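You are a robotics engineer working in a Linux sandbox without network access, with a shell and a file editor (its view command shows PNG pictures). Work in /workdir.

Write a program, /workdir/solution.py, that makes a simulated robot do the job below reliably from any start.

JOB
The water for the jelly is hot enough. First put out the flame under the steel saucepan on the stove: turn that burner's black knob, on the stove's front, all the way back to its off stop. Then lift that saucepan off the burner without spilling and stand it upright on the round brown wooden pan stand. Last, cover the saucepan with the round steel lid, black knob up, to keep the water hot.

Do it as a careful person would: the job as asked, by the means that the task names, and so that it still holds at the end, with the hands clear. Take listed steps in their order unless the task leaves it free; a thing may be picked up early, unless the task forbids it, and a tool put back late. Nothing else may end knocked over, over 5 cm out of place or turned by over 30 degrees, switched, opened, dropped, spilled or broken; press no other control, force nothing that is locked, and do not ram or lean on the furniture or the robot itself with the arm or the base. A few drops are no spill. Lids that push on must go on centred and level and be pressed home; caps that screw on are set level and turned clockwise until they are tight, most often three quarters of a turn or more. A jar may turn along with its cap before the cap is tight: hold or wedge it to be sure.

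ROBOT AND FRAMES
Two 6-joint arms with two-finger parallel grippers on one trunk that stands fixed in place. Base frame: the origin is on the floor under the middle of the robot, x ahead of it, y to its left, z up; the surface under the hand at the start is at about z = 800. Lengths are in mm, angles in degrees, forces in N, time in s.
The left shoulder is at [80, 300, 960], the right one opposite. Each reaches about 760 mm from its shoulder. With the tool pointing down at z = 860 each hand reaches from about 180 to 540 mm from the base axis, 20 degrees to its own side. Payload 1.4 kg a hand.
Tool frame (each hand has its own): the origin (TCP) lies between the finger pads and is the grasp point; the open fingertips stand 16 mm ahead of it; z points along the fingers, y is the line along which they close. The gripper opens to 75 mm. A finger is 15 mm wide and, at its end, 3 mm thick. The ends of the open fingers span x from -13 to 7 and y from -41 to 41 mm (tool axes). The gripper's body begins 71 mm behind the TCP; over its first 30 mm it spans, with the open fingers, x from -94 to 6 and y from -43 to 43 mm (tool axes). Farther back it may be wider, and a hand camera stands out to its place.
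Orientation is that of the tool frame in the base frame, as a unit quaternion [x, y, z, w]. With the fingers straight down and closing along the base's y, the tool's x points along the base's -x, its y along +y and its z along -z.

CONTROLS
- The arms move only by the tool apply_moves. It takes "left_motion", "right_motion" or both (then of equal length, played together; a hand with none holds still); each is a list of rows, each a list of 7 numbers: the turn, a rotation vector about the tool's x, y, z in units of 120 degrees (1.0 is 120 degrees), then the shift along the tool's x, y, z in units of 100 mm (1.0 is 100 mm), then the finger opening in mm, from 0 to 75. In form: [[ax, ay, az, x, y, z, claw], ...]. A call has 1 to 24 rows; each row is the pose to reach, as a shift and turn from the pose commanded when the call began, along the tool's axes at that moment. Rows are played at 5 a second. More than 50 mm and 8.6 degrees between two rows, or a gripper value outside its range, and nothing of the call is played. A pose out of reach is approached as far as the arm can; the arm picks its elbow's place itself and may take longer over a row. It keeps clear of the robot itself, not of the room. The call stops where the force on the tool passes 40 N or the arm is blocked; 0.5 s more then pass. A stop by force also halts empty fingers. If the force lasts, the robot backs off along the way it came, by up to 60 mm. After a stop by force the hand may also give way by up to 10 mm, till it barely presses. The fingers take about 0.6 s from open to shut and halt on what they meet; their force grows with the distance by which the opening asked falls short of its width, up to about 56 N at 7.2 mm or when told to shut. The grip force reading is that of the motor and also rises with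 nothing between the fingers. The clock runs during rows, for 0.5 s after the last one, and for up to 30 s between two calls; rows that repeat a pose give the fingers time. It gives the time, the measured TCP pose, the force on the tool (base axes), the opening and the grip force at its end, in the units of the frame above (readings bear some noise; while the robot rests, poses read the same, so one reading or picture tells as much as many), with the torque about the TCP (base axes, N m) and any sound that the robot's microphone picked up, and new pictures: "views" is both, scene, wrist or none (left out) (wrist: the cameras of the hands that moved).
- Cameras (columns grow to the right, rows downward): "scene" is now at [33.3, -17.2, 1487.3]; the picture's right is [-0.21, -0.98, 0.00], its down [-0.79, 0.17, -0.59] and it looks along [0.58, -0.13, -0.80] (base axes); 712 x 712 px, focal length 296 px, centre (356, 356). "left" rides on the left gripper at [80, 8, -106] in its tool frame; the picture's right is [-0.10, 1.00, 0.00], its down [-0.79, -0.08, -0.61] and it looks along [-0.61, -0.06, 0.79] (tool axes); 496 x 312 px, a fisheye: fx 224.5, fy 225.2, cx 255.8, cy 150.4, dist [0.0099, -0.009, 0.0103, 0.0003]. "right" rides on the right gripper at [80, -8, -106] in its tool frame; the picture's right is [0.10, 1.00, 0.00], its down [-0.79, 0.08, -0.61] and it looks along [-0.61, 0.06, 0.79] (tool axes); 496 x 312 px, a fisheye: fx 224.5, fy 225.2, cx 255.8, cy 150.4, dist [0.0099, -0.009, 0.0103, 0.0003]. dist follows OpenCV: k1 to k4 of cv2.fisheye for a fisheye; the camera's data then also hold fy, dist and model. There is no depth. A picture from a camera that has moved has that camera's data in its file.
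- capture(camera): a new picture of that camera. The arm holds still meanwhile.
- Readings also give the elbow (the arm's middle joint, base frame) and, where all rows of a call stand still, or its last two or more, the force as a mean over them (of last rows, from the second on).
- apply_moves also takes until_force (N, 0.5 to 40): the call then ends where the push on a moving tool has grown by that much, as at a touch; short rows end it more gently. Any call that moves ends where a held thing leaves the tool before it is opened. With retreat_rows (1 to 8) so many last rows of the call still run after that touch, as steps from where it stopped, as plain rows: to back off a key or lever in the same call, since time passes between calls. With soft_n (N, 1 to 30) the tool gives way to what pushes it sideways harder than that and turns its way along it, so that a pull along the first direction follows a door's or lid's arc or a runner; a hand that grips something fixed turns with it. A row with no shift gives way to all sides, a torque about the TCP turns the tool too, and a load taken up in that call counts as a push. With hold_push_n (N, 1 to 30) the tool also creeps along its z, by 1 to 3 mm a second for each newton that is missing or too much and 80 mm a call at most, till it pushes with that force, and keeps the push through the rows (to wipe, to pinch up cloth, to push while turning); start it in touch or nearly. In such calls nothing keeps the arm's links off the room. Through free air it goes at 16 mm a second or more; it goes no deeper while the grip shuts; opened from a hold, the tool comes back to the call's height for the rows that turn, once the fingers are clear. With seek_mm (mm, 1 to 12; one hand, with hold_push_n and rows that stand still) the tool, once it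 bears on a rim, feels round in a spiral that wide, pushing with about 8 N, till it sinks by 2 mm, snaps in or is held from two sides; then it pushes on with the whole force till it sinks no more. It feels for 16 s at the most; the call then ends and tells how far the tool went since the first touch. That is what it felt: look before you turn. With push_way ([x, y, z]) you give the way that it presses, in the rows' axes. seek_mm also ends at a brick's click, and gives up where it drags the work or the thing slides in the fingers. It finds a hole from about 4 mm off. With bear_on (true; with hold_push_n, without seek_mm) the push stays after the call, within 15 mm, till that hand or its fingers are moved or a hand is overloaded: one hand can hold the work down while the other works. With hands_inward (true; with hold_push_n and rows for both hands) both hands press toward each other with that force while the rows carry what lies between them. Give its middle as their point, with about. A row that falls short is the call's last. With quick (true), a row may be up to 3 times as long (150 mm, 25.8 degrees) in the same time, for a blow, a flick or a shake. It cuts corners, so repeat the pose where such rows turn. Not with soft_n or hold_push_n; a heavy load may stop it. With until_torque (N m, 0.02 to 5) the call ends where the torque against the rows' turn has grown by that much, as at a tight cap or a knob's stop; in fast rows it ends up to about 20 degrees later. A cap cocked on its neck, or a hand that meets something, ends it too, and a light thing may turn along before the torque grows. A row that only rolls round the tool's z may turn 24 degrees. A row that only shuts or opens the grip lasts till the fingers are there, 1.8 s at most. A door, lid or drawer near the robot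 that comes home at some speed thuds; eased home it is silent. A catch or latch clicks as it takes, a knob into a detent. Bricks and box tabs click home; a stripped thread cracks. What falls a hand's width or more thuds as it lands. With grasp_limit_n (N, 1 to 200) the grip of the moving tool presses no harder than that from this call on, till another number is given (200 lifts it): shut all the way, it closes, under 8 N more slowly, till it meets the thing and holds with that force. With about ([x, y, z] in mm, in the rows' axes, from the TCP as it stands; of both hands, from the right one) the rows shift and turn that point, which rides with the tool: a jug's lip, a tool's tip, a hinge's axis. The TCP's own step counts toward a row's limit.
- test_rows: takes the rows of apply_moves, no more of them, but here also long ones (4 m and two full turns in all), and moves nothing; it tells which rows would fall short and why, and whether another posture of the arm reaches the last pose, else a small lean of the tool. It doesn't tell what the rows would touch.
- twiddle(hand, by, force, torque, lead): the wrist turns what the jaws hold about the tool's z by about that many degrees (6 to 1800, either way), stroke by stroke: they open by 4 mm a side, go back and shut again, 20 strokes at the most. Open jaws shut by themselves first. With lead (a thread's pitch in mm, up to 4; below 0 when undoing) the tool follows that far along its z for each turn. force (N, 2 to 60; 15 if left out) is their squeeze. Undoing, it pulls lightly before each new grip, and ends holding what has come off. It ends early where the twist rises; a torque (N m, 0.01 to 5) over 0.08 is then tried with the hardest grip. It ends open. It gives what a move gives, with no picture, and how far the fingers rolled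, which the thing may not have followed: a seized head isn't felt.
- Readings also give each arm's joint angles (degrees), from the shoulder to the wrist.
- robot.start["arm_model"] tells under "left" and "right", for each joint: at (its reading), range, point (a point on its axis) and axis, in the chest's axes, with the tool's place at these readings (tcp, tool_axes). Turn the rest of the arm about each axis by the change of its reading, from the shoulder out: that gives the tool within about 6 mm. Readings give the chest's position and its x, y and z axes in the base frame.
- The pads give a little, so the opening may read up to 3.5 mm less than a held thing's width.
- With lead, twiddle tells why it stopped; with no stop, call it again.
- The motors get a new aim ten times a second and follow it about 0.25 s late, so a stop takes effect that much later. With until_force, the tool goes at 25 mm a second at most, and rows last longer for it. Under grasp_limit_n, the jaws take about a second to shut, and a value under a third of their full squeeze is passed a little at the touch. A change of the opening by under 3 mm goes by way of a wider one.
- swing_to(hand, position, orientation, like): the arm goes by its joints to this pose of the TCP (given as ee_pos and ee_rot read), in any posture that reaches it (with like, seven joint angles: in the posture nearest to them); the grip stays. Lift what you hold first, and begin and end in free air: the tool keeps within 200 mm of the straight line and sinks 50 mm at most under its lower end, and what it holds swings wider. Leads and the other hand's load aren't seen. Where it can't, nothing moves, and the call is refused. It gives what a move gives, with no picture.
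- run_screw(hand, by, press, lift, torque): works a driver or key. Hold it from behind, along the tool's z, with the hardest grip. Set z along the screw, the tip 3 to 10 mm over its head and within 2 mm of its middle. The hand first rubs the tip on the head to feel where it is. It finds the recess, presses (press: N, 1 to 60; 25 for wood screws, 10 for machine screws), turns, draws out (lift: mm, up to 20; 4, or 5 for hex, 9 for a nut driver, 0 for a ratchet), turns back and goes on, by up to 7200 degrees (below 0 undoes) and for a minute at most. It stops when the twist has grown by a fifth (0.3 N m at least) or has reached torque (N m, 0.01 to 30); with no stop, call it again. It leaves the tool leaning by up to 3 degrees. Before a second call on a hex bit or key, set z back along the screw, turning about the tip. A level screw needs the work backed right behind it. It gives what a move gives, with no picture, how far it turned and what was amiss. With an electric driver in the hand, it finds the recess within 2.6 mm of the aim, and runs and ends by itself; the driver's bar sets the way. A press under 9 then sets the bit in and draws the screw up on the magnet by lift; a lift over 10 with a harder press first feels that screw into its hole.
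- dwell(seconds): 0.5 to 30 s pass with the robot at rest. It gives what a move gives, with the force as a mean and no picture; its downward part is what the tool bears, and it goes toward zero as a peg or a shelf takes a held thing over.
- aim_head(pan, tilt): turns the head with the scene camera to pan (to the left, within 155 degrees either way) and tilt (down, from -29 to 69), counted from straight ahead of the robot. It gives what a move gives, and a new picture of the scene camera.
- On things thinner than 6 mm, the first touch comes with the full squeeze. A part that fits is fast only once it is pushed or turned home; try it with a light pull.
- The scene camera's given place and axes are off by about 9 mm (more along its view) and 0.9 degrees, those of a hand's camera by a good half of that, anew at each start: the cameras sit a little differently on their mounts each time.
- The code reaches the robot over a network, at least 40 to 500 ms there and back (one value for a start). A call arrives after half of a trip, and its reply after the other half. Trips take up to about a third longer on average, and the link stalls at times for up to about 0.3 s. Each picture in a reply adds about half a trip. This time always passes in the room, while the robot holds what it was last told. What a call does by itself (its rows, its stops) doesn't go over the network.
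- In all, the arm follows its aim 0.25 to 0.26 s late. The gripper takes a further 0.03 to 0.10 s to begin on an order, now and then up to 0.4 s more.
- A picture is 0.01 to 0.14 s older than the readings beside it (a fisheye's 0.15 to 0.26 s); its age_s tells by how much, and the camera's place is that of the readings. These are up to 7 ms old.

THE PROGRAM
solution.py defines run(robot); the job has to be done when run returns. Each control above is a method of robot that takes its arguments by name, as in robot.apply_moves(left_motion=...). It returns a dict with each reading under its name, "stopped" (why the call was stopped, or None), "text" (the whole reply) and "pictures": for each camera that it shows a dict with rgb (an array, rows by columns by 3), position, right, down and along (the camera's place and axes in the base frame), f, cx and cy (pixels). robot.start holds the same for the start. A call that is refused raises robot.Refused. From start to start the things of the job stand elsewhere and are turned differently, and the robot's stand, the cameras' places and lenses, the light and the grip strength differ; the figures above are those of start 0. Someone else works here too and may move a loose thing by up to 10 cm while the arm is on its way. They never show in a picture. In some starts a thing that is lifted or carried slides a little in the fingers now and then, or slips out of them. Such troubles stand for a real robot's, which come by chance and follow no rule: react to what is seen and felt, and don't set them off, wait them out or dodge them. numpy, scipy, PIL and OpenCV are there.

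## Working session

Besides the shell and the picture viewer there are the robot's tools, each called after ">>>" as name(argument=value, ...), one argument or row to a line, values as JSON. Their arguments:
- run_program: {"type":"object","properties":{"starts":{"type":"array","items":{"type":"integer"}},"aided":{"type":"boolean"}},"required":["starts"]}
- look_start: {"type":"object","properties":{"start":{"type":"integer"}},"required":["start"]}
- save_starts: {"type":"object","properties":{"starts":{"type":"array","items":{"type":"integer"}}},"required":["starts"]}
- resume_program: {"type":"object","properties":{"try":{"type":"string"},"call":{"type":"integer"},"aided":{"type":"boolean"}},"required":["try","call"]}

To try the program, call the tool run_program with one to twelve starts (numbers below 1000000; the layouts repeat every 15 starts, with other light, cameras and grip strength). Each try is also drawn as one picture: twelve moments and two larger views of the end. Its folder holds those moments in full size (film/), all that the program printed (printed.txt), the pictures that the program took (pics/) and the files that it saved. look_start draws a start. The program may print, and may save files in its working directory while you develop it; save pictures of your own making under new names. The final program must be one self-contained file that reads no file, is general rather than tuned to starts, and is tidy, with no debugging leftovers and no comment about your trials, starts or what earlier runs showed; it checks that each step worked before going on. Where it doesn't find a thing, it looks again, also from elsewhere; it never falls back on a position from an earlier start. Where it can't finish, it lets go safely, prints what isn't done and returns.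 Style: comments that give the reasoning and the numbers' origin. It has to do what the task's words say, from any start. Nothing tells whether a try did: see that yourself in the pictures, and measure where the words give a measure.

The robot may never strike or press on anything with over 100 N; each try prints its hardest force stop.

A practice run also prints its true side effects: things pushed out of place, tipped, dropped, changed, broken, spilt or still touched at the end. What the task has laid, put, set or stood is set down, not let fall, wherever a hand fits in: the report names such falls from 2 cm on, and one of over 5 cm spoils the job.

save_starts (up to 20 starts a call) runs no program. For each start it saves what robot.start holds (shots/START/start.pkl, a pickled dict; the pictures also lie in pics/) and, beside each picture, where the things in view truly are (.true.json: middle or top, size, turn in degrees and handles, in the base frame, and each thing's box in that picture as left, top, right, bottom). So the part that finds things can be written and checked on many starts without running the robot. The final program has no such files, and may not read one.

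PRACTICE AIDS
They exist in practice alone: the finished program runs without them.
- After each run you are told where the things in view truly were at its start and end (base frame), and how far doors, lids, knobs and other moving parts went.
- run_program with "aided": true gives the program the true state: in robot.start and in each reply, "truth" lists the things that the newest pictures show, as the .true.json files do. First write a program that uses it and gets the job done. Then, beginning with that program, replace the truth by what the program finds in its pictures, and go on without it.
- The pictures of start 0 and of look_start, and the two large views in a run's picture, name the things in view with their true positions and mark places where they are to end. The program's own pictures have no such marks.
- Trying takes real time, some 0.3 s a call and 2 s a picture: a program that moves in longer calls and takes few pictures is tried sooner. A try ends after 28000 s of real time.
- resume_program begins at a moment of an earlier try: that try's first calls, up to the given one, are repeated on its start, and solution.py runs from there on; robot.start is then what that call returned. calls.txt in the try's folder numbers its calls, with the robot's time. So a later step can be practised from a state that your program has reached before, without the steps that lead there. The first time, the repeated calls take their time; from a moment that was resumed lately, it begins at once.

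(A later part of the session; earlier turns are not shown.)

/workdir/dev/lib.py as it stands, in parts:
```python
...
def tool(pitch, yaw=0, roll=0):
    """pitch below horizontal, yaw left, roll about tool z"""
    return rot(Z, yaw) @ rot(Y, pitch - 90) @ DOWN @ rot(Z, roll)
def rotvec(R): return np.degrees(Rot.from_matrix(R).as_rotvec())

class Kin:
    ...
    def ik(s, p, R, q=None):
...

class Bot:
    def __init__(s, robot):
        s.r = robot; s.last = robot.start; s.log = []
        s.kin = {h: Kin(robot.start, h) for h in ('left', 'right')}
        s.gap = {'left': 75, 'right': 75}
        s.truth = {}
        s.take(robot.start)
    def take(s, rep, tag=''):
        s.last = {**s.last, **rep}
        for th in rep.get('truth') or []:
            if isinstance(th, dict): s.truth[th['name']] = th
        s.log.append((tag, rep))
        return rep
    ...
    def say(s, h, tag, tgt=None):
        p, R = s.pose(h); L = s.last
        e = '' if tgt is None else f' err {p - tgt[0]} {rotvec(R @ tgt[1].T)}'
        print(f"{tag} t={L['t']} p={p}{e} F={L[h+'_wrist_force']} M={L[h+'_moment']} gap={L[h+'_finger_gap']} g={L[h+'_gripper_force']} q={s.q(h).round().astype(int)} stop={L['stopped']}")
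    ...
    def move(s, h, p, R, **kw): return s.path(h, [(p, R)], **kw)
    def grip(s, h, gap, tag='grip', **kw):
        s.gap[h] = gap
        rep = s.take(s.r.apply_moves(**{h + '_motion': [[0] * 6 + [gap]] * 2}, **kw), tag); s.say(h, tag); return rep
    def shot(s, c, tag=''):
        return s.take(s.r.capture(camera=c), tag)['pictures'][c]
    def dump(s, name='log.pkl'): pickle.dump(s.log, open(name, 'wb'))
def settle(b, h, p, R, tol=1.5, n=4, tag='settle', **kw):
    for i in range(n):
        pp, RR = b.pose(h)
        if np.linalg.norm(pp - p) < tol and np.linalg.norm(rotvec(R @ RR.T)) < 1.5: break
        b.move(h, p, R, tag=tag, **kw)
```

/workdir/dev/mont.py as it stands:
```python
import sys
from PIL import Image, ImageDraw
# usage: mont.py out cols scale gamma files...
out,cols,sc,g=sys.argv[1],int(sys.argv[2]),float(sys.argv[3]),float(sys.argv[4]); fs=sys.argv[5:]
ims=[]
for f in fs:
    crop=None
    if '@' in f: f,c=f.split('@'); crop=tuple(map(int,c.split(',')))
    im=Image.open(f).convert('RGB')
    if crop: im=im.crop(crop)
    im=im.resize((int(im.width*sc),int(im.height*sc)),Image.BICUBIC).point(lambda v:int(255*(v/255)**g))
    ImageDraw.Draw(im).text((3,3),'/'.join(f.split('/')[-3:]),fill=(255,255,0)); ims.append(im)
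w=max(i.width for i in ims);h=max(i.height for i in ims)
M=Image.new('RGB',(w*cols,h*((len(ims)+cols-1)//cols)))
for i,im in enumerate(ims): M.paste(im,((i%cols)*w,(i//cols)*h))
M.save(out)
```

View /workdir/dev/img/a.png

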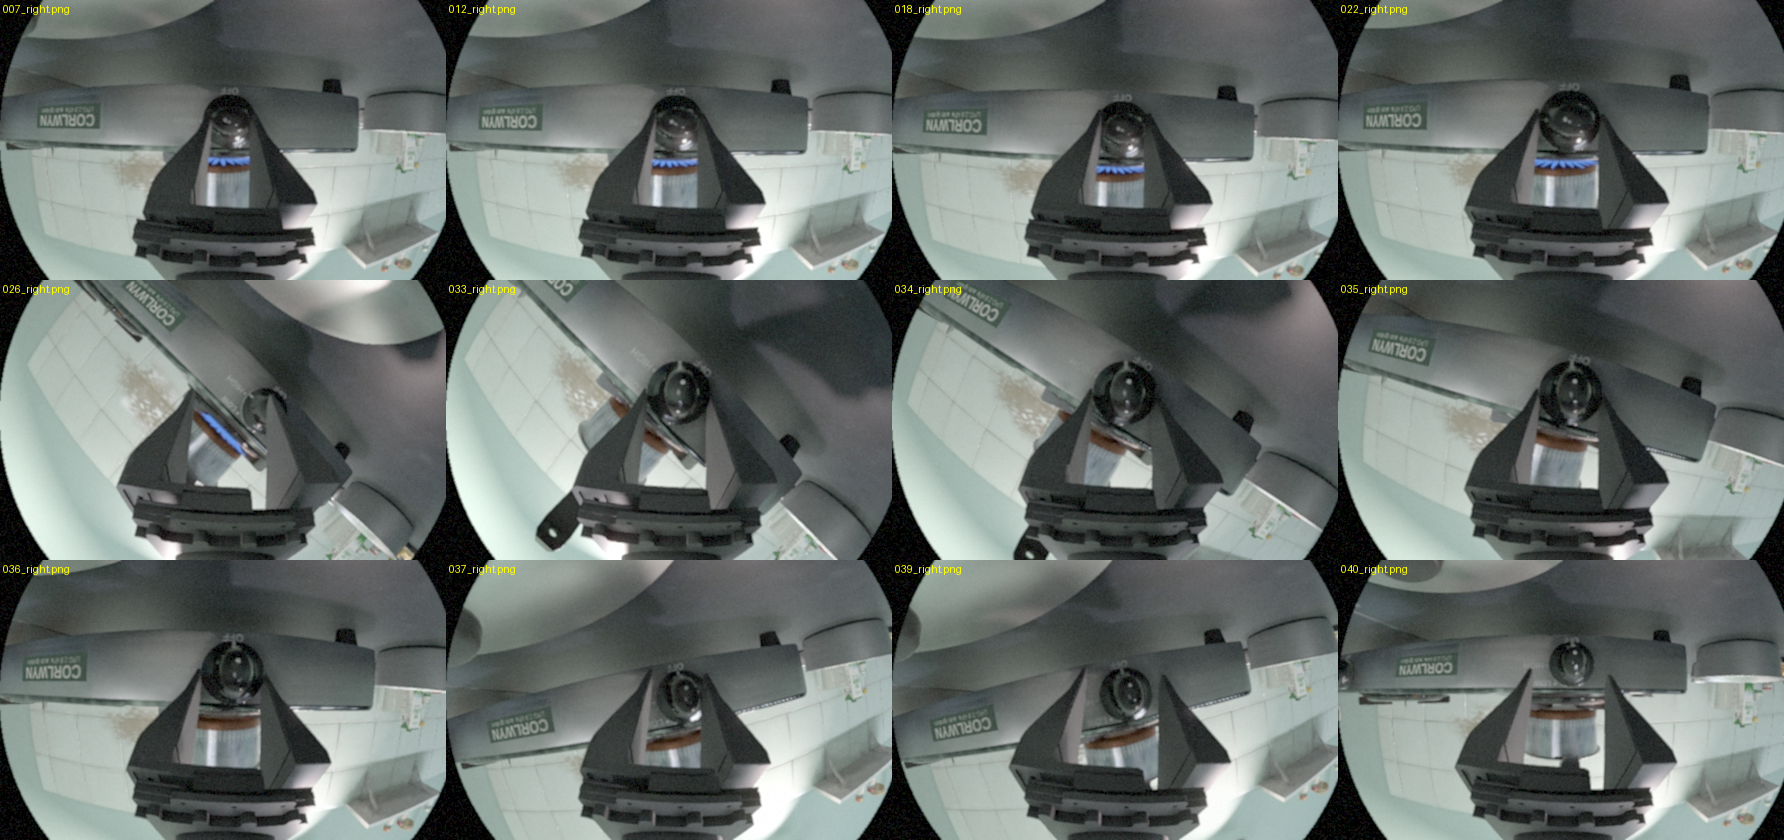

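```bash
cd /workdir/dev && cat > e3.py <<'EOF'

def run(robot):
    b = Bot(robot)
    T = b.truth
    hd = np.array(T['steel saucepan']['handles'][0])
    mode = 'B' if hd[1] < -150 else 'A'
    h = 'right'
    def now(): t = b.truth['steel saucepan']; print('   pan', t['centre'], t['tilt'], t['yaw'], t['foot_top_z'], t['handles'])
    b.move(h, [400, -300, 1020], tool(60), tag='up')
    R = tool(15, -3, 90 if mode == 'B' else 0)
    p = hd - 18 * R[:, 2] + (8 if mode == 'B' else 4) * R[:, 0]
    b.move(h, p - 110 * R[:, 2], R, tag='pre', views='both', gap=60); now()
    b.move(h, p - 70 * R[:, 2], R, tag='pre'); settle(b, h, p - 70 * R[:, 2], R); b.shot(h)
    b.move(h, p, R, tag='in', until_force=15); settle(b, h, p, R, until_force=15); b.shot(h)
    b.move('left', [420, 250, 1000], tool(70), tag='lup')
    b.move('left', hd + [0, 190, 20], tool(30, -70), tag='l1', views='both')
    b.grip(h, 0, views='both'); now(); b.shot('left')
    for dz in (10, 20, 35, 60):
        b.move(h, p + [0, 0, dz], R, tag=f'up{dz}', views='both'); now()
    b.shot('left')
    b.take(robot.dwell(seconds=5)); b.say(h, 'dwell'); print(b.last[h + '_mean force']); b.shot('scene'); now()
    b.move(h, p + [-80, -30, 60], R, tag='mv', views='both'); now()
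    b.move(h, p + [0, 0, 60], R, tag='mv', views='both'); now()
    for dz in (30, 20, 10, 5, 0, -5):
        b.move(h, p + [0, 0, dz], R, tag=f'dn{dz}', views='scene'); now()
    b.grip(h, 60, views='both'); now()
    b.move(h, p - 90 * R[:, 2], R, tag='out', views='both'); now()
    b.dump()
EOF
cat lib.py e3.py > ../solution.py
```

```text
(no output)
```

>>> run_program(
  starts=[0,6],
  aided=true,
)

```text
start 0: the program ran to its end; ended at 49 s after 29 calls; force stops 0; side effects: spilled 48 ml or g; something was spilt; picture: runs/004_start0/film.png
truly, at the start (base frame, mm): left burner knob middle [579.0, -97.0, 856.0], turned to 90.0 degrees (shut 0.0, open 140.0); steel saucepan middle [697.0, -94.0, 970.0], turned 175.0 degrees; wooden pan stand middle [392.0, 156.0, 807.0], turned 94.0 degrees; saucepan lid middle [444.0, -174.0, 816.0], turned -114.0 degrees; blue measuring spoon middle [444.0, -364.0, 808.0], turned 7.0 degrees; right burner knob middle [579.0, -452.0, 856.0], turned to 0.0 degrees (shut 0.0, open 140.0); banana slice middle [596.0, 418.0, 818.0], turned -41.0 degrees; banana slice middle [592.0, 463.0, 818.0], turned -84.0 degrees; banana slice middle [593.0, 461.0, 809.0], turned -76.0 degrees; spoilt banana slice middle [634.0, 390.0, 809.0], turned 96.0 degrees; round cake mould middle [645.0, 215.0, 829.0], turned -90.0 degrees; banana slice middle [627.0, 443.0, 816.0], turned -34.0 degrees; banana slice middle [623.0, 445.0, 808.0], turned -27.0 degrees; mango cube middle [654.0, 413.0, 825.0], turned -153.0 degrees; banana slice middle [602.0, 497.0, 818.0], turned 30.0 degrees; mango cube middle [658.0, 440.0, 826.0], turned 87.0 degrees
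truly, at the end (base frame, mm): left burner knob middle [579.0, -97.0, 856.0], turned to 90.0 degrees (shut 0.0, open 140.0); steel saucepan middle [706.0, -95.0, 973.0], turned 174.0 degrees; wooden pan stand middle [392.0, 156.0, 807.0], turned 94.0 degrees; saucepan lid middle [444.0, -174.0, 816.0], turned -114.0 degrees; round cake mould middle [645.0, 215.0, 829.0], turned -90.0 degrees; burner head middle [758.0, -96.0, 884.0], turned -90.0 degrees; drip tray middle [758.0, -96.0, 884.0], turned -90.0 degrees; pan support middle [796.0, -99.0, 902.0], turned -95.0 degrees; steel cup of sugar middle [825.0, 155.0, 821.0], turned -90.0 degrees; gas stove middle [755.0, -288.0, 845.0], turned -90.0 degrees; steel cup of jelly crystals middle [825.0, 285.0, 821.0], turned -90.0 degrees; blue measuring spoon middle [444.0, -364.0, 808.0], turned 7.0 degrees; mango cube middle [682.0, 391.0, 827.0], turned -113.0 degrees; spoilt banana slice middle [634.0, 390.0, 809.0], turned 96.0 degrees; mango cube middle [654.0, 413.0, 825.0], turned -153.0 degrees; banana slice middle [596.0, 418.0, 818.0], turned -41.0 degrees
truly, parts that move: left burner knob turns from 0 (shut) to 140 (open) degrees: 90 at the start, 90 to 90 on the way, 90 at the end; right burner knob turns from 0 (shut) to 140 (open) degrees: 0 at the start, 0 to 0 on the way, 0 at the end
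0 [905.0, 1071.0] [[609.0, -98.0, 1037.0]]
mv t=34.6 p=[ 516.2 -123.4 1065.7] err [-1.4 -1.4 -1.1] [-0.8 -0.7 -0.2] F=[9.0, 4.8, -2.5] M=[-0.12, 0.4, 0.03] gap=30.1 g=56.3 q=[ 31   5 111  -8 124   9] stop=None
   pan [602.0, -127.0, 1002.0] 16 172.0 [904.0, 1099.0] [[534.0, -126.0, 1059.0]]
mv t=36.4 p=[ 594.3  -95.7 1106.3] err [-3.3 -3.7 39.5] [ 1.2 -4.2 -1. ] F=[-10.9, -4.7, -5.9] M=[-0.11, 0.2, -0.06] gap=30.1 g=55.8 q=[ 29  20  86  -3 122   8] stop=None
   pan [662.0, -96.0, 1027.0] 32 172.0 [899.0, 1155.0] [[612.0, -97.0, 1100.0]]
dn30 t=38.2 p=[ 608.6  -91.6 1086.8] err [11.   0.4 50. ] [ 3.  -6.7 -1.4] F=[-0.7, -0.3, 4.9] M=[-0.36, -0.01, -0.13] gap=30.1 g=56.2 q=[ 29  23  89 -12 122   9] stop=None
   pan [682.0, -94.0, 1014.0] 29 172.0 [889.0, 1140.0] [[628.0, -97.0, 1084.0]]
dn20 t=39.8 p=[ 604.3  -89.7 1059.9] err [ 6.7  2.3 33.1] [ 2.1 -5.6 -0.3] F=[-3.5, -0.7, 6.5] M=[-0.34, -0.44, -0.24] gap=30.2 g=55.8 q=[ 29  24  93 -16 121   8] stop=None
   pan [689.0, -92.0, 1000.0] 20 172.0 [891.0, 1109.0] [[623.0, -94.0, 1059.0]]
dn10 t=41.3 p=[ 598.6  -87.4 1029.9] err [ 1.   4.6 13.1] [-0.3 -2.1  0.9] F=[-2.7, -0.2, 8.7] M=[-0.61, -0.35, -0.1] gap=30.1 g=56.2 q=[ 30  25  95 -15 121   8] stop=None
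   pan [693.0, -91.0, 984.0] 9 172.0 [901.0, 1067.0] [[617.0, -91.0, 1030.0]]
dn5 t=42.5 p=[589.4 -88.1 989. ] err [ -8.2   3.9 -22.8] [-1.3  3.3  1.1] F=[-9.0, -1.6, 4.3] M=[-0.62, -0.46, -0.09] gap=30.4 g=55.5 q=[ 30  26  97 -13 120  10] stop=None
   pan [691.0, -92.0, 967.0] 10 173.0 [883.0, 1051.0] [[606.0, -90.0, 989.0]]
dn0 t=43.7 p=[587.  -89.  979.9] err [-10.6   3.  -26.9] [-1.9  5.2  1.5] F=[-2.4, 3.0, 3.1] M=[-0.54, -0.01, -0.02] gap=30.1 g=56.1 q=[ 29  27  97 -11 120  10] stop=None
   pan [689.0, -91.0, 962.0] 13 174.0 [872.0, 1052.0] [[602.0, -90.0, 979.0]]
dn-5 t=45.0 p=[589.3 -91.7 978.9] err [ -8.3   0.3 -22.9] [-1.1  4.   1. ] F=[-2.2, 1.6, 3.1] M=[-0.4, 0.23, 0.12] gap=30.1 g=55.9 q=[ 29  27  99 -14 120  10] stop=None
   pan [691.0, -93.0, 962.0] 14 174.0 [869.0, 1055.0] [[604.0, -92.0, 977.0]]
grip t=46.6 p=[ 597.7 -100.1  982.3] F=[-1.4, -2.0, 1.4] M=[-0.08, 0.08, 0.1] gap=60.1 g=0.0 q=[ 28  27  99 -16 120  12] stop=None
   pan [706.0, -95.0, 973.0] 2 174.0 [911.0, 1035.0] [[626.0, -93.0, 1012.0]]
out t=48.6 p=[ 517.   -87.4 1025.8] err [ 6.2  0.1 -4.3] [ 0.4 -0.1 -0.4] F=[5.6, 3.2, -0.7] M=[0.07, -0.07, 0.05] gap=60.1 g=0.1 q=[ 36  11 112 -14 127  12] stop=None
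   pan [706.0, -95.0, 973.0] 2 174.0 [911.0, 1035.0] [[626.0, -93.0, 1012.0]]

start 6: the program ran to its end; ended at 49 s after 32 calls; force stops 0; side effects: none; picture: runs/004_start6/film.png
truly, at the start (base frame, mm): left burner knob middle [579.0, -197.0, 856.0], turned to 90.0 degrees (shut 0.0, open 140.0); steel saucepan middle [697.0, -194.0, 970.0], turned 175.0 degrees; wooden pan stand middle [368.0, 200.0, 807.0], turned -138.0 degrees; saucepan lid middle [427.0, -129.0, 816.0], turned 63.0 degrees; blue measuring spoon middle [444.0, -291.0, 808.0], turned 7.0 degrees; banana slice middle [596.0, 318.0, 818.0], turned -41.0 degrees; banana slice middle [596.0, 319.0, 809.0], turned -35.0 degrees; banana slice middle [592.0, 363.0, 818.0], turned -84.0 degrees; banana slice middle [593.0, 361.0, 809.0], turned -76.0 degrees; banana slice middle [602.0, 397.0, 818.0], turned 30.0 degrees; banana slice middle [627.0, 343.0, 816.0], turned -34.0 degrees; banana slice middle [623.0, 345.0, 808.0], turned -27.0 degrees; spoilt banana slice middle [634.0, 290.0, 809.0], turned 96.0 degrees; mango cube middle [654.0, 313.0, 825.0], turned -153.0 degrees; mango cube middle [654.0, 311.0, 812.0], turned -151.0 degrees; mango cube middle [658.0, 340.0, 826.0], turned 87.0 degrees
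truly, at the end (base frame, mm): left burner knob middle [579.0, -197.0, 856.0], turned to 90.0 degrees (shut 0.0, open 140.0); steel saucepan middle [694.0, -204.0, 968.0], turned 169.0 degrees; wooden pan stand middle [368.0, 200.0, 807.0], turned -138.0 degrees; saucepan lid middle [427.0, -129.0, 816.0], turned 63.0 degrees; round cake mould middle [645.0, 115.0, 829.0], turned -90.0 degrees; blue measuring spoon middle [444.0, -291.0, 808.0], turned 7.0 degrees; burner head middle [759.0, -195.0, 884.0], turned -91.0 degrees; drip tray middle [758.0, -195.0, 884.0], turned -90.0 degrees; steel cup of sugar middle [825.0, 55.0, 821.0], turned -90.0 degrees; pan support middle [796.0, -182.0, 902.0], turned -93.0 degrees; mango cube middle [682.0, 291.0, 827.0], turned -113.0 degrees; spoilt banana slice middle [634.0, 290.0, 809.0], turned 96.0 degrees; steel cup of jelly crystals middle [825.0, 185.0, 821.0], turned -90.0 degrees; banana slice middle [596.0, 318.0, 818.0], turned -41.0 degrees; mango cube middle [654.0, 311.0, 812.0], turned -151.0 degrees; gas stove middle [755.0, -388.0, 845.0], turned -90.0 degrees
truly, parts that move: left burner knob turns from 0 (shut) to 140 (open) degrees: 90 at the start, 90 to 90 on the way, 90 at the end
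   4.5 -32.2] [-1.8  5.1  1.4] F=[7.7, 2.9, -5.1] M=[0.09, 0.5, 0.08] gap=13.7 g=51.3 q=[ 10  -4 131 -17 102  92] stop=None
   pan [604.0, -214.0, 982.0] 9 -180.0 [901.0, 1063.0] [[528.0, -217.0, 1027.0]]
mv t=38.6 p=[ 578.4 -205.1 1040.2] err [-20.7 -21.  -30.5] [-4.4  9.5 -2.3] F=[-0.1, -0.7, -0.5] M=[-0.01, 0.11, -0.11] gap=13.3 g=50.5 q=[ 11  10 112  -6 106  92] stop=stopped in row 4 (right hand): the arm was blocked; the commanded pose is now the measured one
   pan [667.0, -221.0, 984.0] 12 176.0 [896.0, 1071.0] [[592.0, -216.0, 1031.0]]
dn30 t=40.0 p=[ 599.6 -194.8 1026.6] err [  0.5 -10.7 -14.1] [-1.3  2.5 -2.2] F=[-0.2, -1.5, 0.8] M=[0.02, 0.32, -0.12] gap=13.3 g=50.9 q=[ 12  15 115 -22 106  94] stop=None
   pan [693.0, -212.0, 977.0] 7 175.0 [905.0, 1050.0] [[615.0, -207.0, 1018.0]]
dn20 t=41.0 p=[ 599.2 -193.1 1024.3] err [ 0.1 -9.  -6.4] [-0.7  1.5 -2.1] F=[-6.2, -3.4, 1.3] M=[-0.01, 0.54, -0.32] gap=13.7 g=50.5 q=[ 12  16 116 -25 106  94] stop=None
   pan [693.0, -211.0, 976.0] 6 175.0 [906.0, 1046.0] [[614.0, -206.0, 1016.0]]
dn10 t=42.2 p=[ 600.7 -183.  1019.6] err [ 1.6  1.1 -1.1] [ 0.5  0.2 -0.2] F=[-0.2, -0.8, 2.9] M=[0.06, 0.51, -0.5] gap=13.7 g=50.8 q=[ 12  17 117 -29 105  95] stop=None
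   pan [696.0, -206.0, 974.0] 6 171.0 [908.0, 1040.0] [[616.0, -196.0, 1012.0]]
dn5 t=43.5 p=[ 599.5 -183.  1018.3] err [0.4 1.1 2.6] [ 0.6 -0.4 -0.1] F=[0.1, -1.7, 0.4] M=[0.06, 0.36, -0.34] gap=13.7 g=51.3 q=[ 12  18 118 -30 105  94] stop=None
   pan [695.0, -206.0, 973.0] 5 171.0 [909.0, 1038.0] [[615.0, -196.0, 1010.0]]
dn0 t=44.5 p=[ 600.3 -182.6 1016.3] err [1.2 1.5 5.6] [ 0.2 -0.8  0. ] F=[-2.0, -1.4, 1.6] M=[0.17, 0.43, -0.41] gap=13.7 g=50.7 q=[ 12  18 118 -32 105  94] stop=None
   pan [696.0, -206.0, 973.0] 6 171.0 [907.0, 1038.0] [[616.0, -195.0, 1009.0]]
dn-5 t=45.6 p=[ 600.5 -182.3 1013.5] err [1.4 1.8 7.8] [ 0.3 -1.4  0.1] F=[-1.9, -0.8, 1.9] M=[0.11, 0.38, -0.4] gap=13.7 g=51.5 q=[ 12  19 119 -34 104  94] stop=None
   pan [697.0, -206.0, 972.0] 6 170.0 [904.0, 1039.0] [[617.0, -195.0, 1007.0]]
grip t=47.3 p=[ 600.8 -170.  1027.1] F=[-1.6, -0.9, -0.3] M=[0.0, 0.07, -0.1] gap=60.0 g=0.3 q=[ 12  19 119 -37 101  94] stop=None
   pan [695.0, -204.0, 968.0] 6 169.0 [895.0, 1041.0] [[613.0, -191.0, 999.0]]
out t=48.9 p=[ 516.5 -174.9 1042.6] err [4.3 4.7 8.6] [-0.1 -2.4  1.2] F=[6.9, 1.0, -0.5] M=[0.03, -0.12, 0.08] gap=60.0 g=0.0 q=[ 16  -1 135 -31 108  94] stop=None
   pan [694.0, -204.0, 968.0] 6 169.0 [895.0, 1041.0] [[612.0, -191.0, 999.0]]
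```

```bash
cd /workdir/runs; for r in 004_start0 004_start6; do grep -v "^set\|^lup\|^l1\|^up t\|^pre" $r/printed.txt | head -17 | cut -c1-150 | sed 's/q=.*//'; echo; done; ls 004_start0/pics/*left.png 004_start6/pics/*left.png; python3 ../dev/mont.py /workdir/dev/img/a.png 3 1.15 0.6 $(ls 004_start0/pics/*left.png | tail -n 3) $(ls 004_start6/pics/*left.png | tail -n 3) $(ls 004_start0/pics/*right.png | sed -n '3p;5p;9p') $(ls 004_start6/pics/*right.png | sed -n '3p;5p;9p')
```

```text
   pan [697.0, -94.0, 970.0] 0 175.0 [912.0, 1027.0] [[616.0, -93.0, 1006.0]]
in t=11.0 p=[ 596.5  -91.7 1009.1] err [-1.1  0.3  2.3] [ 0.3 -0.2  0.1] F=[-3.9, -1.8, -0.4] M=[0.01, -0.05, -0.06] gap=59.9 g=0.1 
grip t=19.4 p=[ 598.6  -90.9 1007.2] F=[-4.2, -2.3, -0.5] M=[0.09, -0.02, 0.02] gap=30.2 g=56.3 
   pan [697.0, -94.0, 970.0] 0 175.0 [912.0, 1027.0] [[616.0, -92.0, 1006.0]]
up10 t=21.4 p=[ 599.1  -91.1 1008.7] err [ 1.5  0.9 -8.1] [0.1 0.1 0. ] F=[-0.5, -0.1, -2.7] M=[0.12, -0.28, -0.03] gap=30.2 g=55.4 
   pan [697.0, -94.0, 970.0] 0 175.0 [912.0, 1028.0] [[617.0, -92.0, 1007.0]]
up20 t=22.9 p=[ 599.1  -89.9 1013.5] err [  1.5   2.1 -13.3] [-0.   1.4  0.2] F=[-2.1, -1.7, -4.8] M=[0.18, -0.28, 0.12] gap=30.2 g=56.2 
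   pan [697.0, -94.0, 972.0] 1 175.0 [911.0, 1034.0] [[617.0, -93.0, 1011.0]]
up35 t=24.3 p=[ 593.5  -93.3 1023.1] err [ -4.1  -1.3 -18.7] [-1.   3.3  0.1] F=[1.0, -0.6, -8.2] M=[0.27, -0.05, 0.02] gap=30.2 g=56.1 
   pan [689.0, -97.0, 977.0] 4 175.0 [909.0, 1045.0] [[611.0, -96.0, 1018.0]]
up60 t=25.9 p=[ 591.4  -94.7 1042.1] err [ -6.2  -2.7 -24.7] [-3.   4.3  0.8] F=[-0.1, -0.5, -7.1] M=[0.12, 0.21, 0.06] gap=30.2 g=55.7 
   pan [683.0, -100.0, 987.0] 9 174.0 [905.0, 1068.0] [[609.0, -98.0, 1035.0]]
dwell t=32.5 p=[ 591.5  -94.7 1043.8] F=[1.0, -0.3, -7.3] M=[0.1, 0.21, 0.06] gap=30.1 g=55.5 
[1.31, -0.1, -7.25]
   pan [683.0, -100.0, 988.0] 9 174.0 [905.0, 1071.0] [[609.0, -98.0, 1037.0]]
mv t=34.6 p=[ 516.2 -123.4 1065.7] err [-1.4 -1.4 -1.1] [-0.8 -0.7 -0.2] F=[9.0, 4.8, -2.5] M=[-0.12, 0.4, 0.03] gap=30.1 g=56.3 
   pan [602.0, -127.0, 1002.0] 16 172.0 [904.0, 1099.0] [[534.0, -126.0, 1059.0]]

   pan [697.0, -194.0, 970.0] 0 175.0 [912.0, 1027.0] [[616.0, -193.0, 1006.0]]
in t=11.7 p=[ 596.9 -185.  1009.1] err [-2.2 -0.9 -1.6] [ 0.2  0.6 -0.1] F=[-5.0, -0.7, 1.0] M=[0.05, 0.05, -0.03] gap=60.0 g=0.0 
grip t=22.7 p=[ 601.  -183.9 1013. ] F=[0.0, 0.3, 0.8] M=[0.3, -0.17, -0.05] gap=13.7 g=51.0 
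   pan [697.0, -194.0, 970.0] 0 175.0 [912.0, 1028.0] [[616.0, -193.0, 1006.0]]
up10 t=24.3 p=[ 599.7 -183.8 1015.2] err [ 0.6  0.3 -5.5] [ 0.8  0.2 -0.2] F=[3.8, 1.0, -4.4] M=[0.4, -0.47, -0.06] gap=13.7 g=50.6 
   pan [695.0, -193.0, 971.0] 1 175.0 [911.0, 1031.0] [[615.0, -192.0, 1008.0]]
up20 t=25.4 p=[ 597.  -183.9 1020.7] err [ -2.1   0.2 -10. ] [-0.5  1.4  0.4] F=[0.4, 0.6, -4.4] M=[0.37, -0.31, -0.04] gap=13.7 g=50.9 
   pan [692.0, -193.0, 974.0] 3 176.0 [910.0, 1039.0] [[612.0, -192.0, 1013.0]]
up35 t=26.6 p=[ 596.4 -182.8 1028.6] err [ -2.7   1.3 -17.1] [-1.   3.   0.5] F=[2.3, 0.2, -7.7] M=[0.32, -0.24, 0.03] gap=13.7 g=51.0 
   pan [690.0, -193.0, 978.0] 5 176.0 [908.0, 1049.0] [[611.0, -192.0, 1019.0]]
up60 t=28.2 p=[ 592.6 -183.1 1039.9] err [ -6.5   1.  -30.8] [-1.8  5.3  0.7] F=[1.0, -1.7, -10.5] M=[0.39, 0.1, 0.07] gap=13.7 g=51.7 
   pan [683.0, -194.0, 984.0] 8 177.0 [906.0, 1063.0] [[607.0, -193.0, 1029.0]]
dwell t=34.6 p=[ 592.3 -183.4 1040.2] F=[0.8, -0.1, -6.5] M=[0.34, 0.14, 0.03] gap=13.7 g=51.3 
[0.8, -0.51, -7.08]
   pan [683.0, -195.0, 985.0] 8 177.0 [905.0, 1064.0] [[607.0, -193.0, 1030.0]]
mv t=36.3 p=[ 514.2 -209.6 1038.5] err [ -4.9   4.5 -32.2] [-1.8  5.1  1.4] F=[7.7, 2.9, -5.1] M=[0.09, 0.5, 0.08] gap=13.7 g=51.3 
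   pan [604.0, -214.0, 982.0] 9 -180.0 [901.0, 1063.0] [[528.0, -217.0, 1027.0]]

004_start0/pics/000_left.png
004_start0/pics/011_left.png
004_start0/pics/013_left.png
004_start0/pics/018_left.png
004_start6/pics/000_left.png
004_start6/pics/015_left.png
004_start6/pics/017_left.png
004_start6/pics/022_left.png
```

View /workdir/dev/img/a.png

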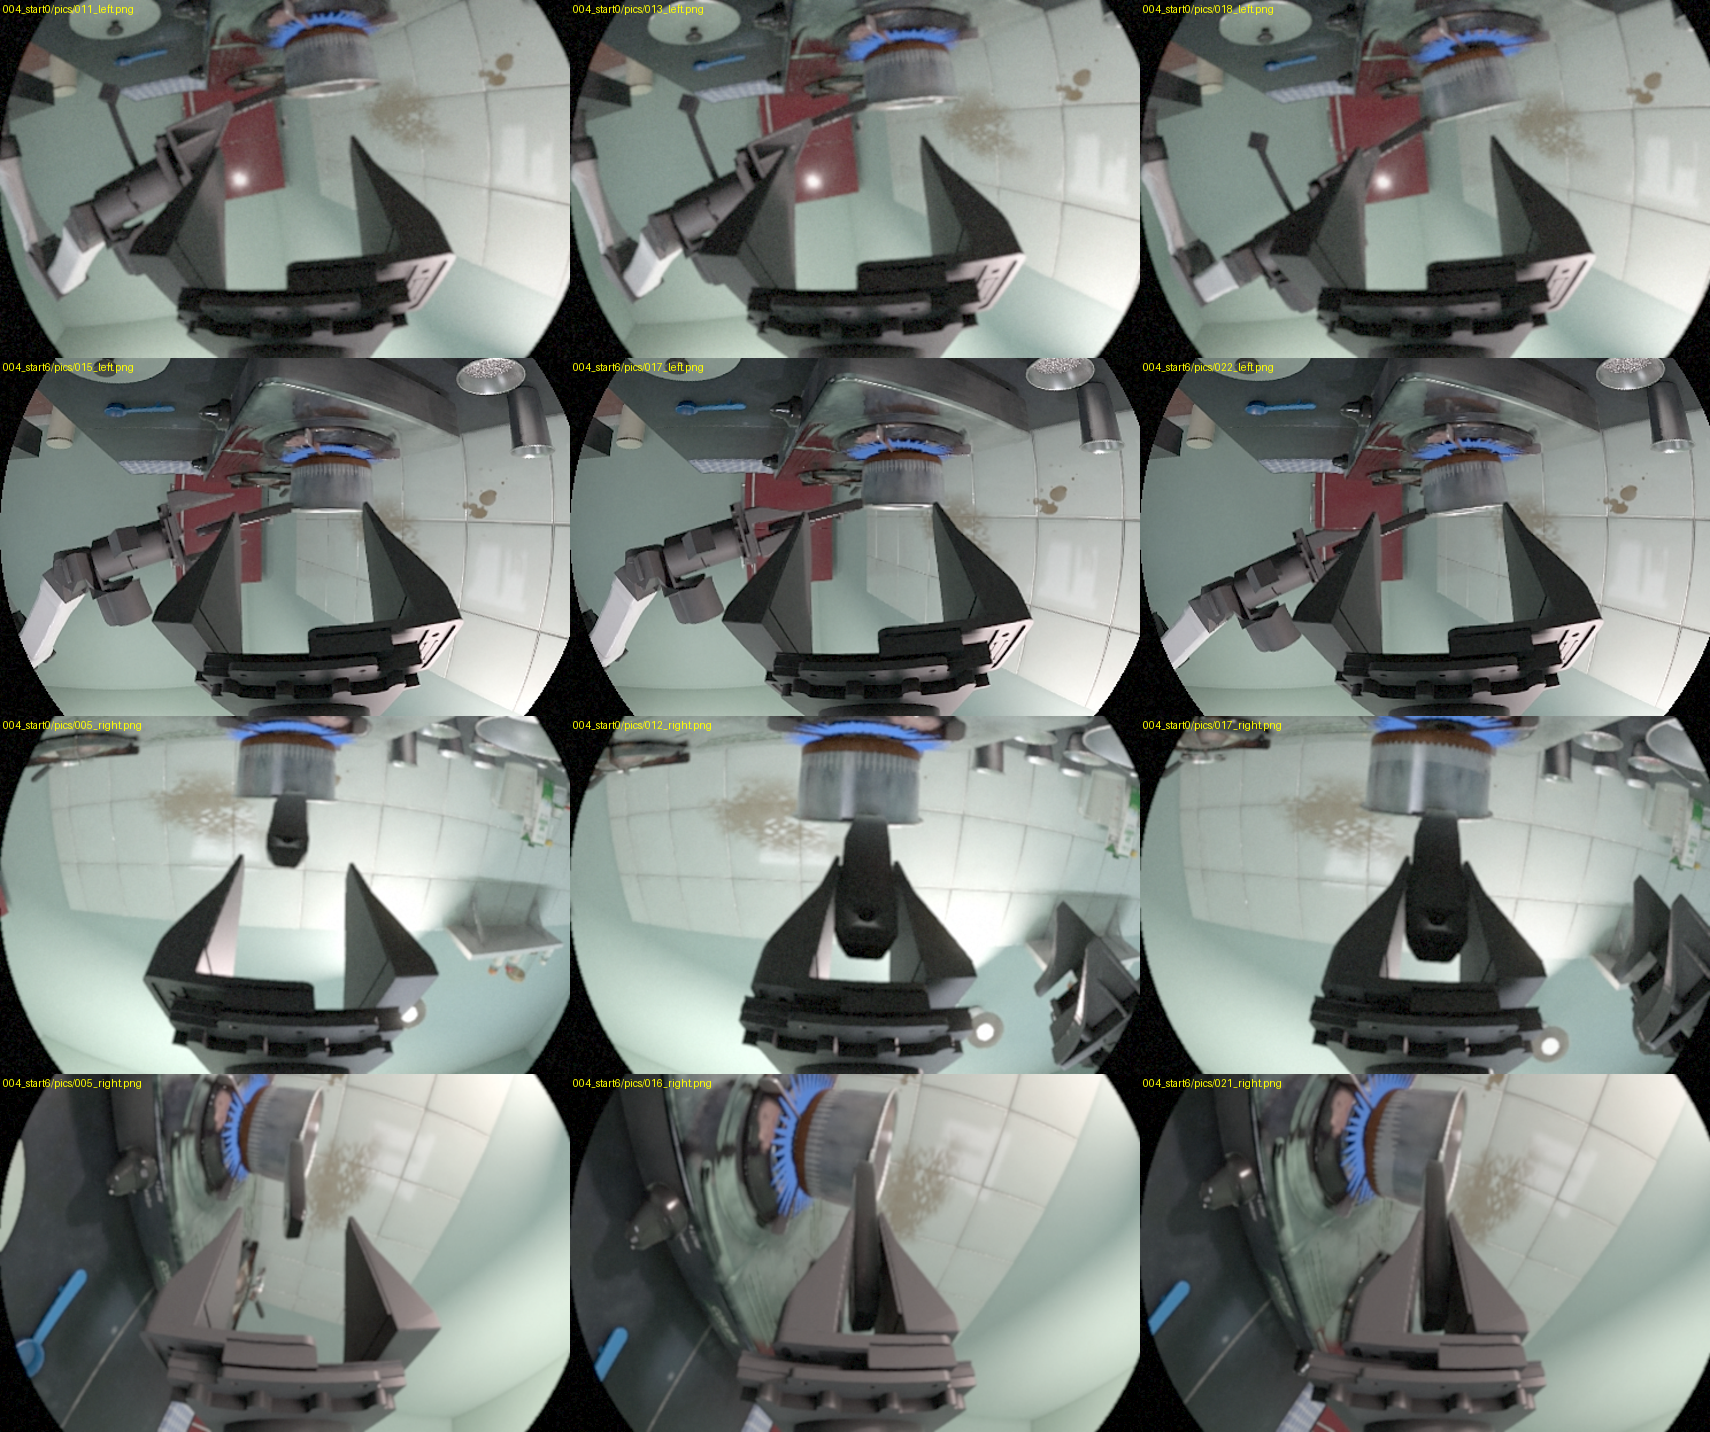

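```bash
cd /workdir/dev && python3 - <<'EOF'
s=open('lib.py').read()
s=s[:s.index('class Bot:')]+'''
def expm(v): return Rot.from_rotvec(np.radians(v)).as_matrix()
class Bot:
    def __init__(s, robot):
        s.r = robot; s.last = robot.start; s.log = []
        s.kin = {h: Kin(robot.start, h) for h in ('left', 'right')}
        s.gap = {'left': 75, 'right': 75}
        s.truth = {}; s.f = open('dev.txt', 'w')
        s.cmd = {h: s.pose(h) for h in s.gap}
        s.take(robot.start)
    def pr(s, *a): print(*a, file=s.f, flush=True)
    def take(s, rep, tag=''):
        s.last = {**s.last, **rep}
        for th in rep.get('truth') or []: s.truth[th['name']] = th
        s.log.append((tag, rep, dict(s.cmd)))
        return rep
    def pose(s, h): return np.array(s.last[h + '_ee_pos']), Rot.from_quat(s.last[h + '_ee_rot']).as_matrix()
    def q(s, h): return np.array(s.last[h + '_joint angles'])[[0, 1, 3, 4, 5, 6]]
    def say(s, h, tag, tgt=None):
        p, R = s.pose(h); L = s.last
        e = '' if tgt is None else f' err {p - tgt[0]} {rotvec(R @ tgt[1].T)}'
        s.pr(f"{tag} t={L['t']} p={p}{e} F={L[h+'_wrist_force']} M={L[h+'_moment']} gap={L[h+'_finger_gap']} g={L[h+'_gripper_force']} dq={s.kin[h].ik(*s.cmd[h], s.q(h))[0] - s.q(h)} {(L['stopped'] or '')[:70]}")
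    def swing(s, h, p, R, tag='swing'):
        s.cmd[h] = (np.array(p, float), R)
        s.take(s.r.swing_to(hand=h, position=list(map(float, p)), orientation=Rot.from_matrix(R).as_quat().tolist()), tag); s.say(h, tag, (p, R))
    def path(s, h, poses, gap=None, step=30, turn=7, tag='', tgt=None, **kw):
        if gap is not None: s.gap[h] = gap
        pts = []; pa, Ra = s.cmd[h]
        for p, R in poses:
            p = np.asarray(p, float); rv = rotvec(Ra.T @ R)
            n = max(1, int(np.ceil(max(np.linalg.norm(p - pa) / step, np.linalg.norm(rv) / turn))))
            pts += [(pa + (p - pa) * i / n, Ra @ expm(rv * i / n)) for i in range(1, n + 1)]
            pa, Ra = p, R
        for k in range(0, len(pts), 24):
            p0, R0 = s.cmd[h]
            rows = [[*map(float, rotvec(R0.T @ R) / 120), *map(float, R0.T @ (p - p0) / 100), s.gap[h]] for p, R in pts[k:k + 24]]
            s.cmd[h] = pts[k:k + 24][-1]
            rep = s.take(s.r.apply_moves(**{h + '_motion': rows}, **kw), tag)
            if rep['stopped']:
                s.cmd[h] = s.pose(h); break
        s.say(h, tag, tgt or (pa, Ra))
        return rep
    def move(s, h, p, R, **kw): return s.path(h, [(p, R)], **kw)
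    def fix(s, h, p, R, gain=1., **kw):
        pm, Rm = s.pose(h); pc, Rc = s.cmd[h]
        return s.move(h, pc + gain * (p - pm), expm(gain * rotvec(R @ Rm.T)) @ Rc, tgt=(p, R), **kw)
    def settle(s, h, p, R, tol=1.5, n=3, tag='settle', **kw):
        for i in range(n):
            pp, RR = s.pose(h)
            if np.linalg.norm(pp - p) < tol and np.linalg.norm(rotvec(R @ RR.T)) < 1.5: break
            s.fix(h, p, R, tag=tag, **kw)
    def grip(s, h, gap, tag='grip', **kw):
        s.gap[h] = gap
        rep = s.take(s.r.apply_moves(**{h + '_motion': [[0] * 6 + [gap]] * 2}, **kw), tag); s.say(h, tag); return rep
    def shot(s, c, tag=''):
        return s.take(s.r.capture(camera=c), tag)['pictures'][c]
    def dump(s, name='log.pkl'): pickle.dump(s.log, open(name, 'wb'))
'''
open('lib.py','w').write(s)
EOF
cat > e4.py <<'EOF'

def run(robot):
    b = Bot(robot)
    T = b.truth
    hd = np.array(T['steel saucepan']['handles'][0])
    h = 'right'
    def now(): t = b.truth['steel saucepan']; b.pr('   pan', t['centre'], t['tilt'], t['yaw'], t['foot_top_z'], t['handles'])
    b.move(h, [400, -300, 1020], tool(60), tag='up')
    b.swing(h, [420, -300, 1020], tool(50))
    R = tool(15, -3, 90)
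    p = hd - 12 * R[:, 2] + 10 * R[:, 0]
    b.move(h, p - 110 * R[:, 2], R, tag='pre', views='both', gap=60); now()
    b.move(h, p - 70 * R[:, 2], R, tag='pre'); b.settle(h, p - 70 * R[:, 2], R); b.shot(h)
    b.fix(h, p, R, tag='in'); b.settle(h, p, R); b.shot(h)
    b.grip(h, 0, views='both'); now()
    R1 = tool(11, -3, 90)
    for dz in (10, 15, 20, 30, 40, 50, 60, 60, 60):
        b.fix(h, p + [0, 0, dz], R1, gain=0.7, tag=f'up{dz}', views='scene', step=10); now()
    b.take(robot.dwell(seconds=3)); b.say(h, 'dwell'); b.pr(b.last[h + '_mean force']); b.shot('scene'); now()
    if b.truth['steel saucepan']['foot_top_z'][0] > 935:
        for P, yaw in (([520, -170, 1075], 15), ([420, -100, 1075], 35), ([330, 0, 1050], 50), ([300, 60, 1000], 60), ([300, 60, 960], 60)):
            R1 = tool(11, yaw, 90)
            b.fix(h, np.array(P, float), R1, tag='mv', views='scene', step=15, turn=3); now()
            b.fix(h, np.array(P, float), R1, gain=.7, tag='fix', views='both', step=15, turn=3); now()
    b.dump()
EOF
cat lib.py e4.py > ../solution.py
```

```text
(no output)
```

>>> run_program(
  starts=[6],
  aided=true,
)

```text
start 6: the program ran to its end; ended at 33 s after 23 calls; force stops 0; side effects: saucepan is still touched; picture: runs/005_start6/film.png
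truly, at the start (base frame, mm): left burner knob middle [579.0, -197.0, 856.0], turned to 90.0 degrees (shut 0.0, open 140.0); steel saucepan middle [697.0, -194.0, 970.0], turned 175.0 degrees; wooden pan stand middle [368.0, 200.0, 807.0], turned -138.0 degrees; saucepan lid middle [427.0, -129.0, 816.0], turned 63.0 degrees; blue measuring spoon middle [444.0, -291.0, 808.0], turned 7.0 degrees; banana slice middle [596.0, 318.0, 818.0], turned -41.0 degrees; banana slice middle [596.0, 319.0, 809.0], turned -35.0 degrees; banana slice middle [592.0, 363.0, 818.0], turned -84.0 degrees; banana slice middle [593.0, 361.0, 809.0], turned -76.0 degrees; banana slice middle [602.0, 397.0, 818.0], turned 30.0 degrees; banana slice middle [627.0, 343.0, 816.0], turned -34.0 degrees; banana slice middle [623.0, 345.0, 808.0], turned -27.0 degrees; spoilt banana slice middle [634.0, 290.0, 809.0], turned 96.0 degrees; mango cube middle [654.0, 313.0, 825.0], turned -153.0 degrees; mango cube middle [654.0, 311.0, 812.0], turned -151.0 degrees; mango cube middle [658.0, 340.0, 826.0], turned 87.0 degrees
truly, at the end (base frame, mm): left burner knob middle [579.0, -197.0, 856.0], turned to 90.0 degrees (shut 0.0, open 140.0); steel saucepan middle [689.0, -192.0, 979.0], turned 178.0 degrees; wooden pan stand middle [368.0, 200.0, 807.0], turned -138.0 degrees; saucepan lid middle [427.0, -129.0, 816.0], turned 63.0 degrees; pan support middle [758.0, -196.0, 901.0], turned -90.0 degrees; burner head middle [758.0, -196.0, 884.0], turned -90.0 degrees; banana slice middle [596.0, 318.0, 818.0], turned -41.0 degrees; drip tray middle [758.0, -196.0, 884.0], turned -90.0 degrees; banana slice middle [596.0, 319.0, 809.0], turned -35.0 degrees; banana slice middle [592.0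, 363.0, 818.0], turned -84.0 degrees; banana slice middle [593.0, 361.0, 809.0], turned -76.0 degrees; banana slice middle [627.0, 343.0, 816.0], turned -34.0 degrees; banana slice middle [623.0, 345.0, 808.0], turned -27.0 degrees; spoilt banana slice middle [634.0, 290.0, 809.0], turned 96.0 degrees; mango cube middle [654.0, 313.0, 825.0], turned -153.0 degrees; mango cube middle [654.0, 311.0, 812.0], turned -151.0 degrees
truly, parts that move: left burner knob turns from 0 (shut) to 140 (open) degrees: 90 at the start, 90 to 90 on the way, 90 at the end
```

```bash
cd /workdir/runs/005_start6; cat dev.txt | sed 's/  */ /g' | cut -c1-210
```

```text
up t=1.8 p=[ 399.7 -298.1 1019. ] err [-0.3 1.9 -1. ] [0.1 0.5 0.5] F=[4.9, 0.3, 3.8] M=[0.02, 0.09, -0.07] gap=74.9 g=0.1 dq=[-0.2 -0.2 -0. -0.2 0.2 0.1] 
swing t=2.8 p=[ 420.8 -298.6 1019. ] err [ 0.8 1.4 -1. ] [0.2 0.3 0.2] F=[4.2, 1.3, 3.4] M=[-0.02, 0.1, 0.0] gap=74.9 g=0.0 dq=[-0.1 -0.3 0.3 -0.2 0.3 0.1] 
pre t=6.3 p=[ 499.5 -177. 1042.1] err [ 0.7 -0.2 4.5] [-0.3 -0.5 0.3] F=[0.5, -0.9, 3.8] M=[-0.09, 0.17, 0.06] gap=60.0 g=0.1 dq=[ 0.2 0.4 0.4 -0.2 0.4 0.5] 
 pan [697.0, -194.0, 970.0] 0 175.0 [912.0, 1027.0] [[616.0, -193.0, 1006.0]]
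pre t=7.7 p=[ 534.3 -177.9 1026. ] err [-3.1 1. -1.2] [-0.2 0.4 -0.1] F=[-4.4, 0.7, 1.2] M=[-0.04, 0.14, -0.07] gap=60.0 g=0.2 dq=[-0.4 0.5 -0.3 -0.6 -0.5 -0. ] 
settle t=8.7 p=[ 537.8 -178.6 1027.2] err [ 0.4 0.3 -0. ] [-0.2 0.2 -0.1] F=[-4.1, -0.5, 0.7] M=[-0.02, 0.02, -0.06] gap=60.0 g=0.0 dq=[-0.5 0.6 -0.2 -1.1 -0.8 -0.1] 
in t=10.4 p=[ 602.9 -184.2 1008.4] err [-2. -1.8 -0.7] [ 0.4 -0.4 0.1] F=[-5.6, -0.7, 0.9] M=[0.03, 0.1, -0.06] gap=60.0 g=0.1 dq=[-0.1 0.8 -1.3 0.1 -0.2 -0.1] 
settle t=11.3 p=[ 607.2 -182.6 1013.5] err [ 2.3 -0.2 4.4] [ 0.4 -0.8 0.1] F=[-4.9, -0.9, 1.0] M=[0.03, -0.03, -0.02] gap=60.0 g=0.1 dq=[-0. 0.6 -0.7 0.6 0. -0.2] 
settle t=12.2 p=[ 606.7 -181.7 1012.6] err [1.8 0.7 3.5] [ 0.3 -0.4 0.2] F=[-0.5, -0.5, 0.9] M=[0.02, -0.01, -0.01] gap=60.0 g=0.1 dq=[ 0.1 0.5 -0.3 0.8 0.3 -0.4] 
settle t=13.2 p=[ 607. -182.8 1011.7] err [ 2.1 -0.4 2.6] [-0.1 -0.4 -0.3] F=[-0.3, -0.5, 1.7] M=[0.02, 0.03, 0.01] gap=60.0 g=0.0 dq=[ 0.1 0.4 0.1 0.6 0.1 -0.2] 
grip t=15.0 p=[ 606.7 -182.5 1011.6] F=[-0.4, -0.8, 0.7] M=[0.32, -0.26, 0.01] gap=14.1 g=50.7 dq=[ 0. 0.4 0. 0.7 0.1 -1.3] 
 pan [697.0, -194.0, 970.0] 1 175.0 [911.0, 1030.0] [[616.0, -193.0, 1007.0]]
up10 t=16.2 p=[ 604.7 -183. 1010.2] err [-0.2 -0.6 -8.9] [ 1. 2.5 -0.3] F=[2.5, 0.6, 2.2] M=[0.31, 0.23, -0.1] gap=14.1 g=51.3 dq=[ 0.2 0.2 0.1 -0.6 0.3 -2.1] 
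 pan [696.0, -194.0, 970.0] 2 176.0 [908.0, 1032.0] [[615.0, -193.0, 1005.0]]
up15 t=17.3 p=[ 604.3 -182.3 1010.4] err [ -0.6 0.1 -13.7] [-0.1 2.2 0.1] F=[3.6, 0.6, 0.9] M=[0.35, 0.29, -0.03] gap=14.1 g=51.3 dq=[ 0.2 -0.4 -0. -1.5 0.5 -2.1] 
 pan [696.0, -193.0, 971.0] 3 176.0 [907.0, 1034.0] [[614.0, -192.0, 1005.0]]
up20 t=18.6 p=[ 604.3 -182.1 1011.3] err [ -0.6 0.3 -17.8] [-0.1 2. 0.1] F=[3.4, 0.7, -4.4] M=[0.4, 0.14, 0.01] gap=14.1 g=51.3 dq=[ 0.2 -1.2 -0.4 -1.7 0.7 -2.3] 
 pan [696.0, -193.0, 971.0] 3 176.0 [907.0, 1035.0] [[614.0, -192.0, 1005.0]]
up30 t=19.9 p=[ 601.7 -182.9 1014.4] err [ -3.2 -0.5 -24.7] [-0.9 2.9 0.4] F=[1.4, -0.9, -6.7] M=[0.38, -0.03, 0.0] gap=14.1 g=51.0 dq=[ 0.3 -1.8 -1.4 -2.2 1. -1.8] 
 pan [692.0, -193.0, 972.0] 4 177.0 [909.0, 1035.0] [[611.0, -192.0, 1008.0]]
up40 t=21.3 p=[ 601.5 -182.1 1019.4] err [ -3.4 0.3 -29.7] [-1.5 3.9 0.4] F=[0.8, -0.4, -7.8] M=[0.35, 0.03, 0.03] gap=13.7 g=51.5 dq=[ 0.3 -2.3 -2.3 -4. 1.2 -1.1] 
 pan [691.0, -192.0, 974.0] 4 177.0 [909.0, 1039.0] [[611.0, -192.0, 1012.0]]
up50 t=22.9 p=[ 604.3 -180.9 1025.9] err [ -0.6 1.5 -33.2] [-2.3 5.1 0.1] F=[1.9, 1.0, -7.3] M=[0.36, 0.26, 0.05] gap=13.7 g=51.1 dq=[-0. -3. -2.3 -7.4 0.7 -0.3] 
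 pan [692.0, -191.0, 978.0] 6 177.0 [908.0, 1048.0] [[613.0, -190.0, 1018.0]]
up60 t=25.2 p=[ 603.5 -181.6 1024.4] err [ -1.4 0.8 -44.7] [-2.3 6.8 0.1] F=[-1.1, 0.4, -2.6] M=[0.19, -0.15, -0.02] gap=13.7 g=50.6 dq=[ 0. -0.1 -0. 0.2 -0. -0. ] stopped in row 4 (right hand): the arm was blo
 pan [692.0, -191.0, 979.0] 7 178.0 [907.0, 1050.0] [[613.0, -190.0, 1019.0]]
up60 t=26.9 p=[ 603.8 -182.4 1025.3] err [ -1.1 0. -43.8] [-1.7 6.5 -0. ] F=[3.4, 0.7, -2.9] M=[0.26, -0.01, -0.03] gap=13.7 g=50.6 dq=[-0.1 -1.9 -0.3 -2.2 -0.3 0. ] 
 pan [691.0, -192.0, 978.0] 6 177.0 [907.0, 1049.0] [[613.0, -191.0, 1019.0]]
up60 t=28.6 p=[ 602.2 -182.7 1028.7] err [ -2.7 -0.3 -40.4] [-1.7 6.5 -0. ] F=[4.7, 1.2, -6.9] M=[0.22, 0.22, -0.03] gap=13.7 g=50.7 dq=[-0.1 -2.9 -1. -5.4 -0.3 0.2] 
 pan [689.0, -192.0, 979.0] 7 178.0 [907.0, 1052.0] [[611.0, -191.0, 1021.0]]
dwell t=32.5 p=[ 602.1 -182.7 1028.7] F=[5.1, 1.3, -6.0] M=[0.23, 0.24, -0.04] gap=13.7 g=51.4 dq=[-0.1 -2.9 -1. -5.4 -0.3 0.2] 
[4.83, 1.32, -5.91]
 pan [689.0, -192.0, 979.0] 7 178.0 [907.0, 1052.0] [[611.0, -191.0, 1021.0]]
```

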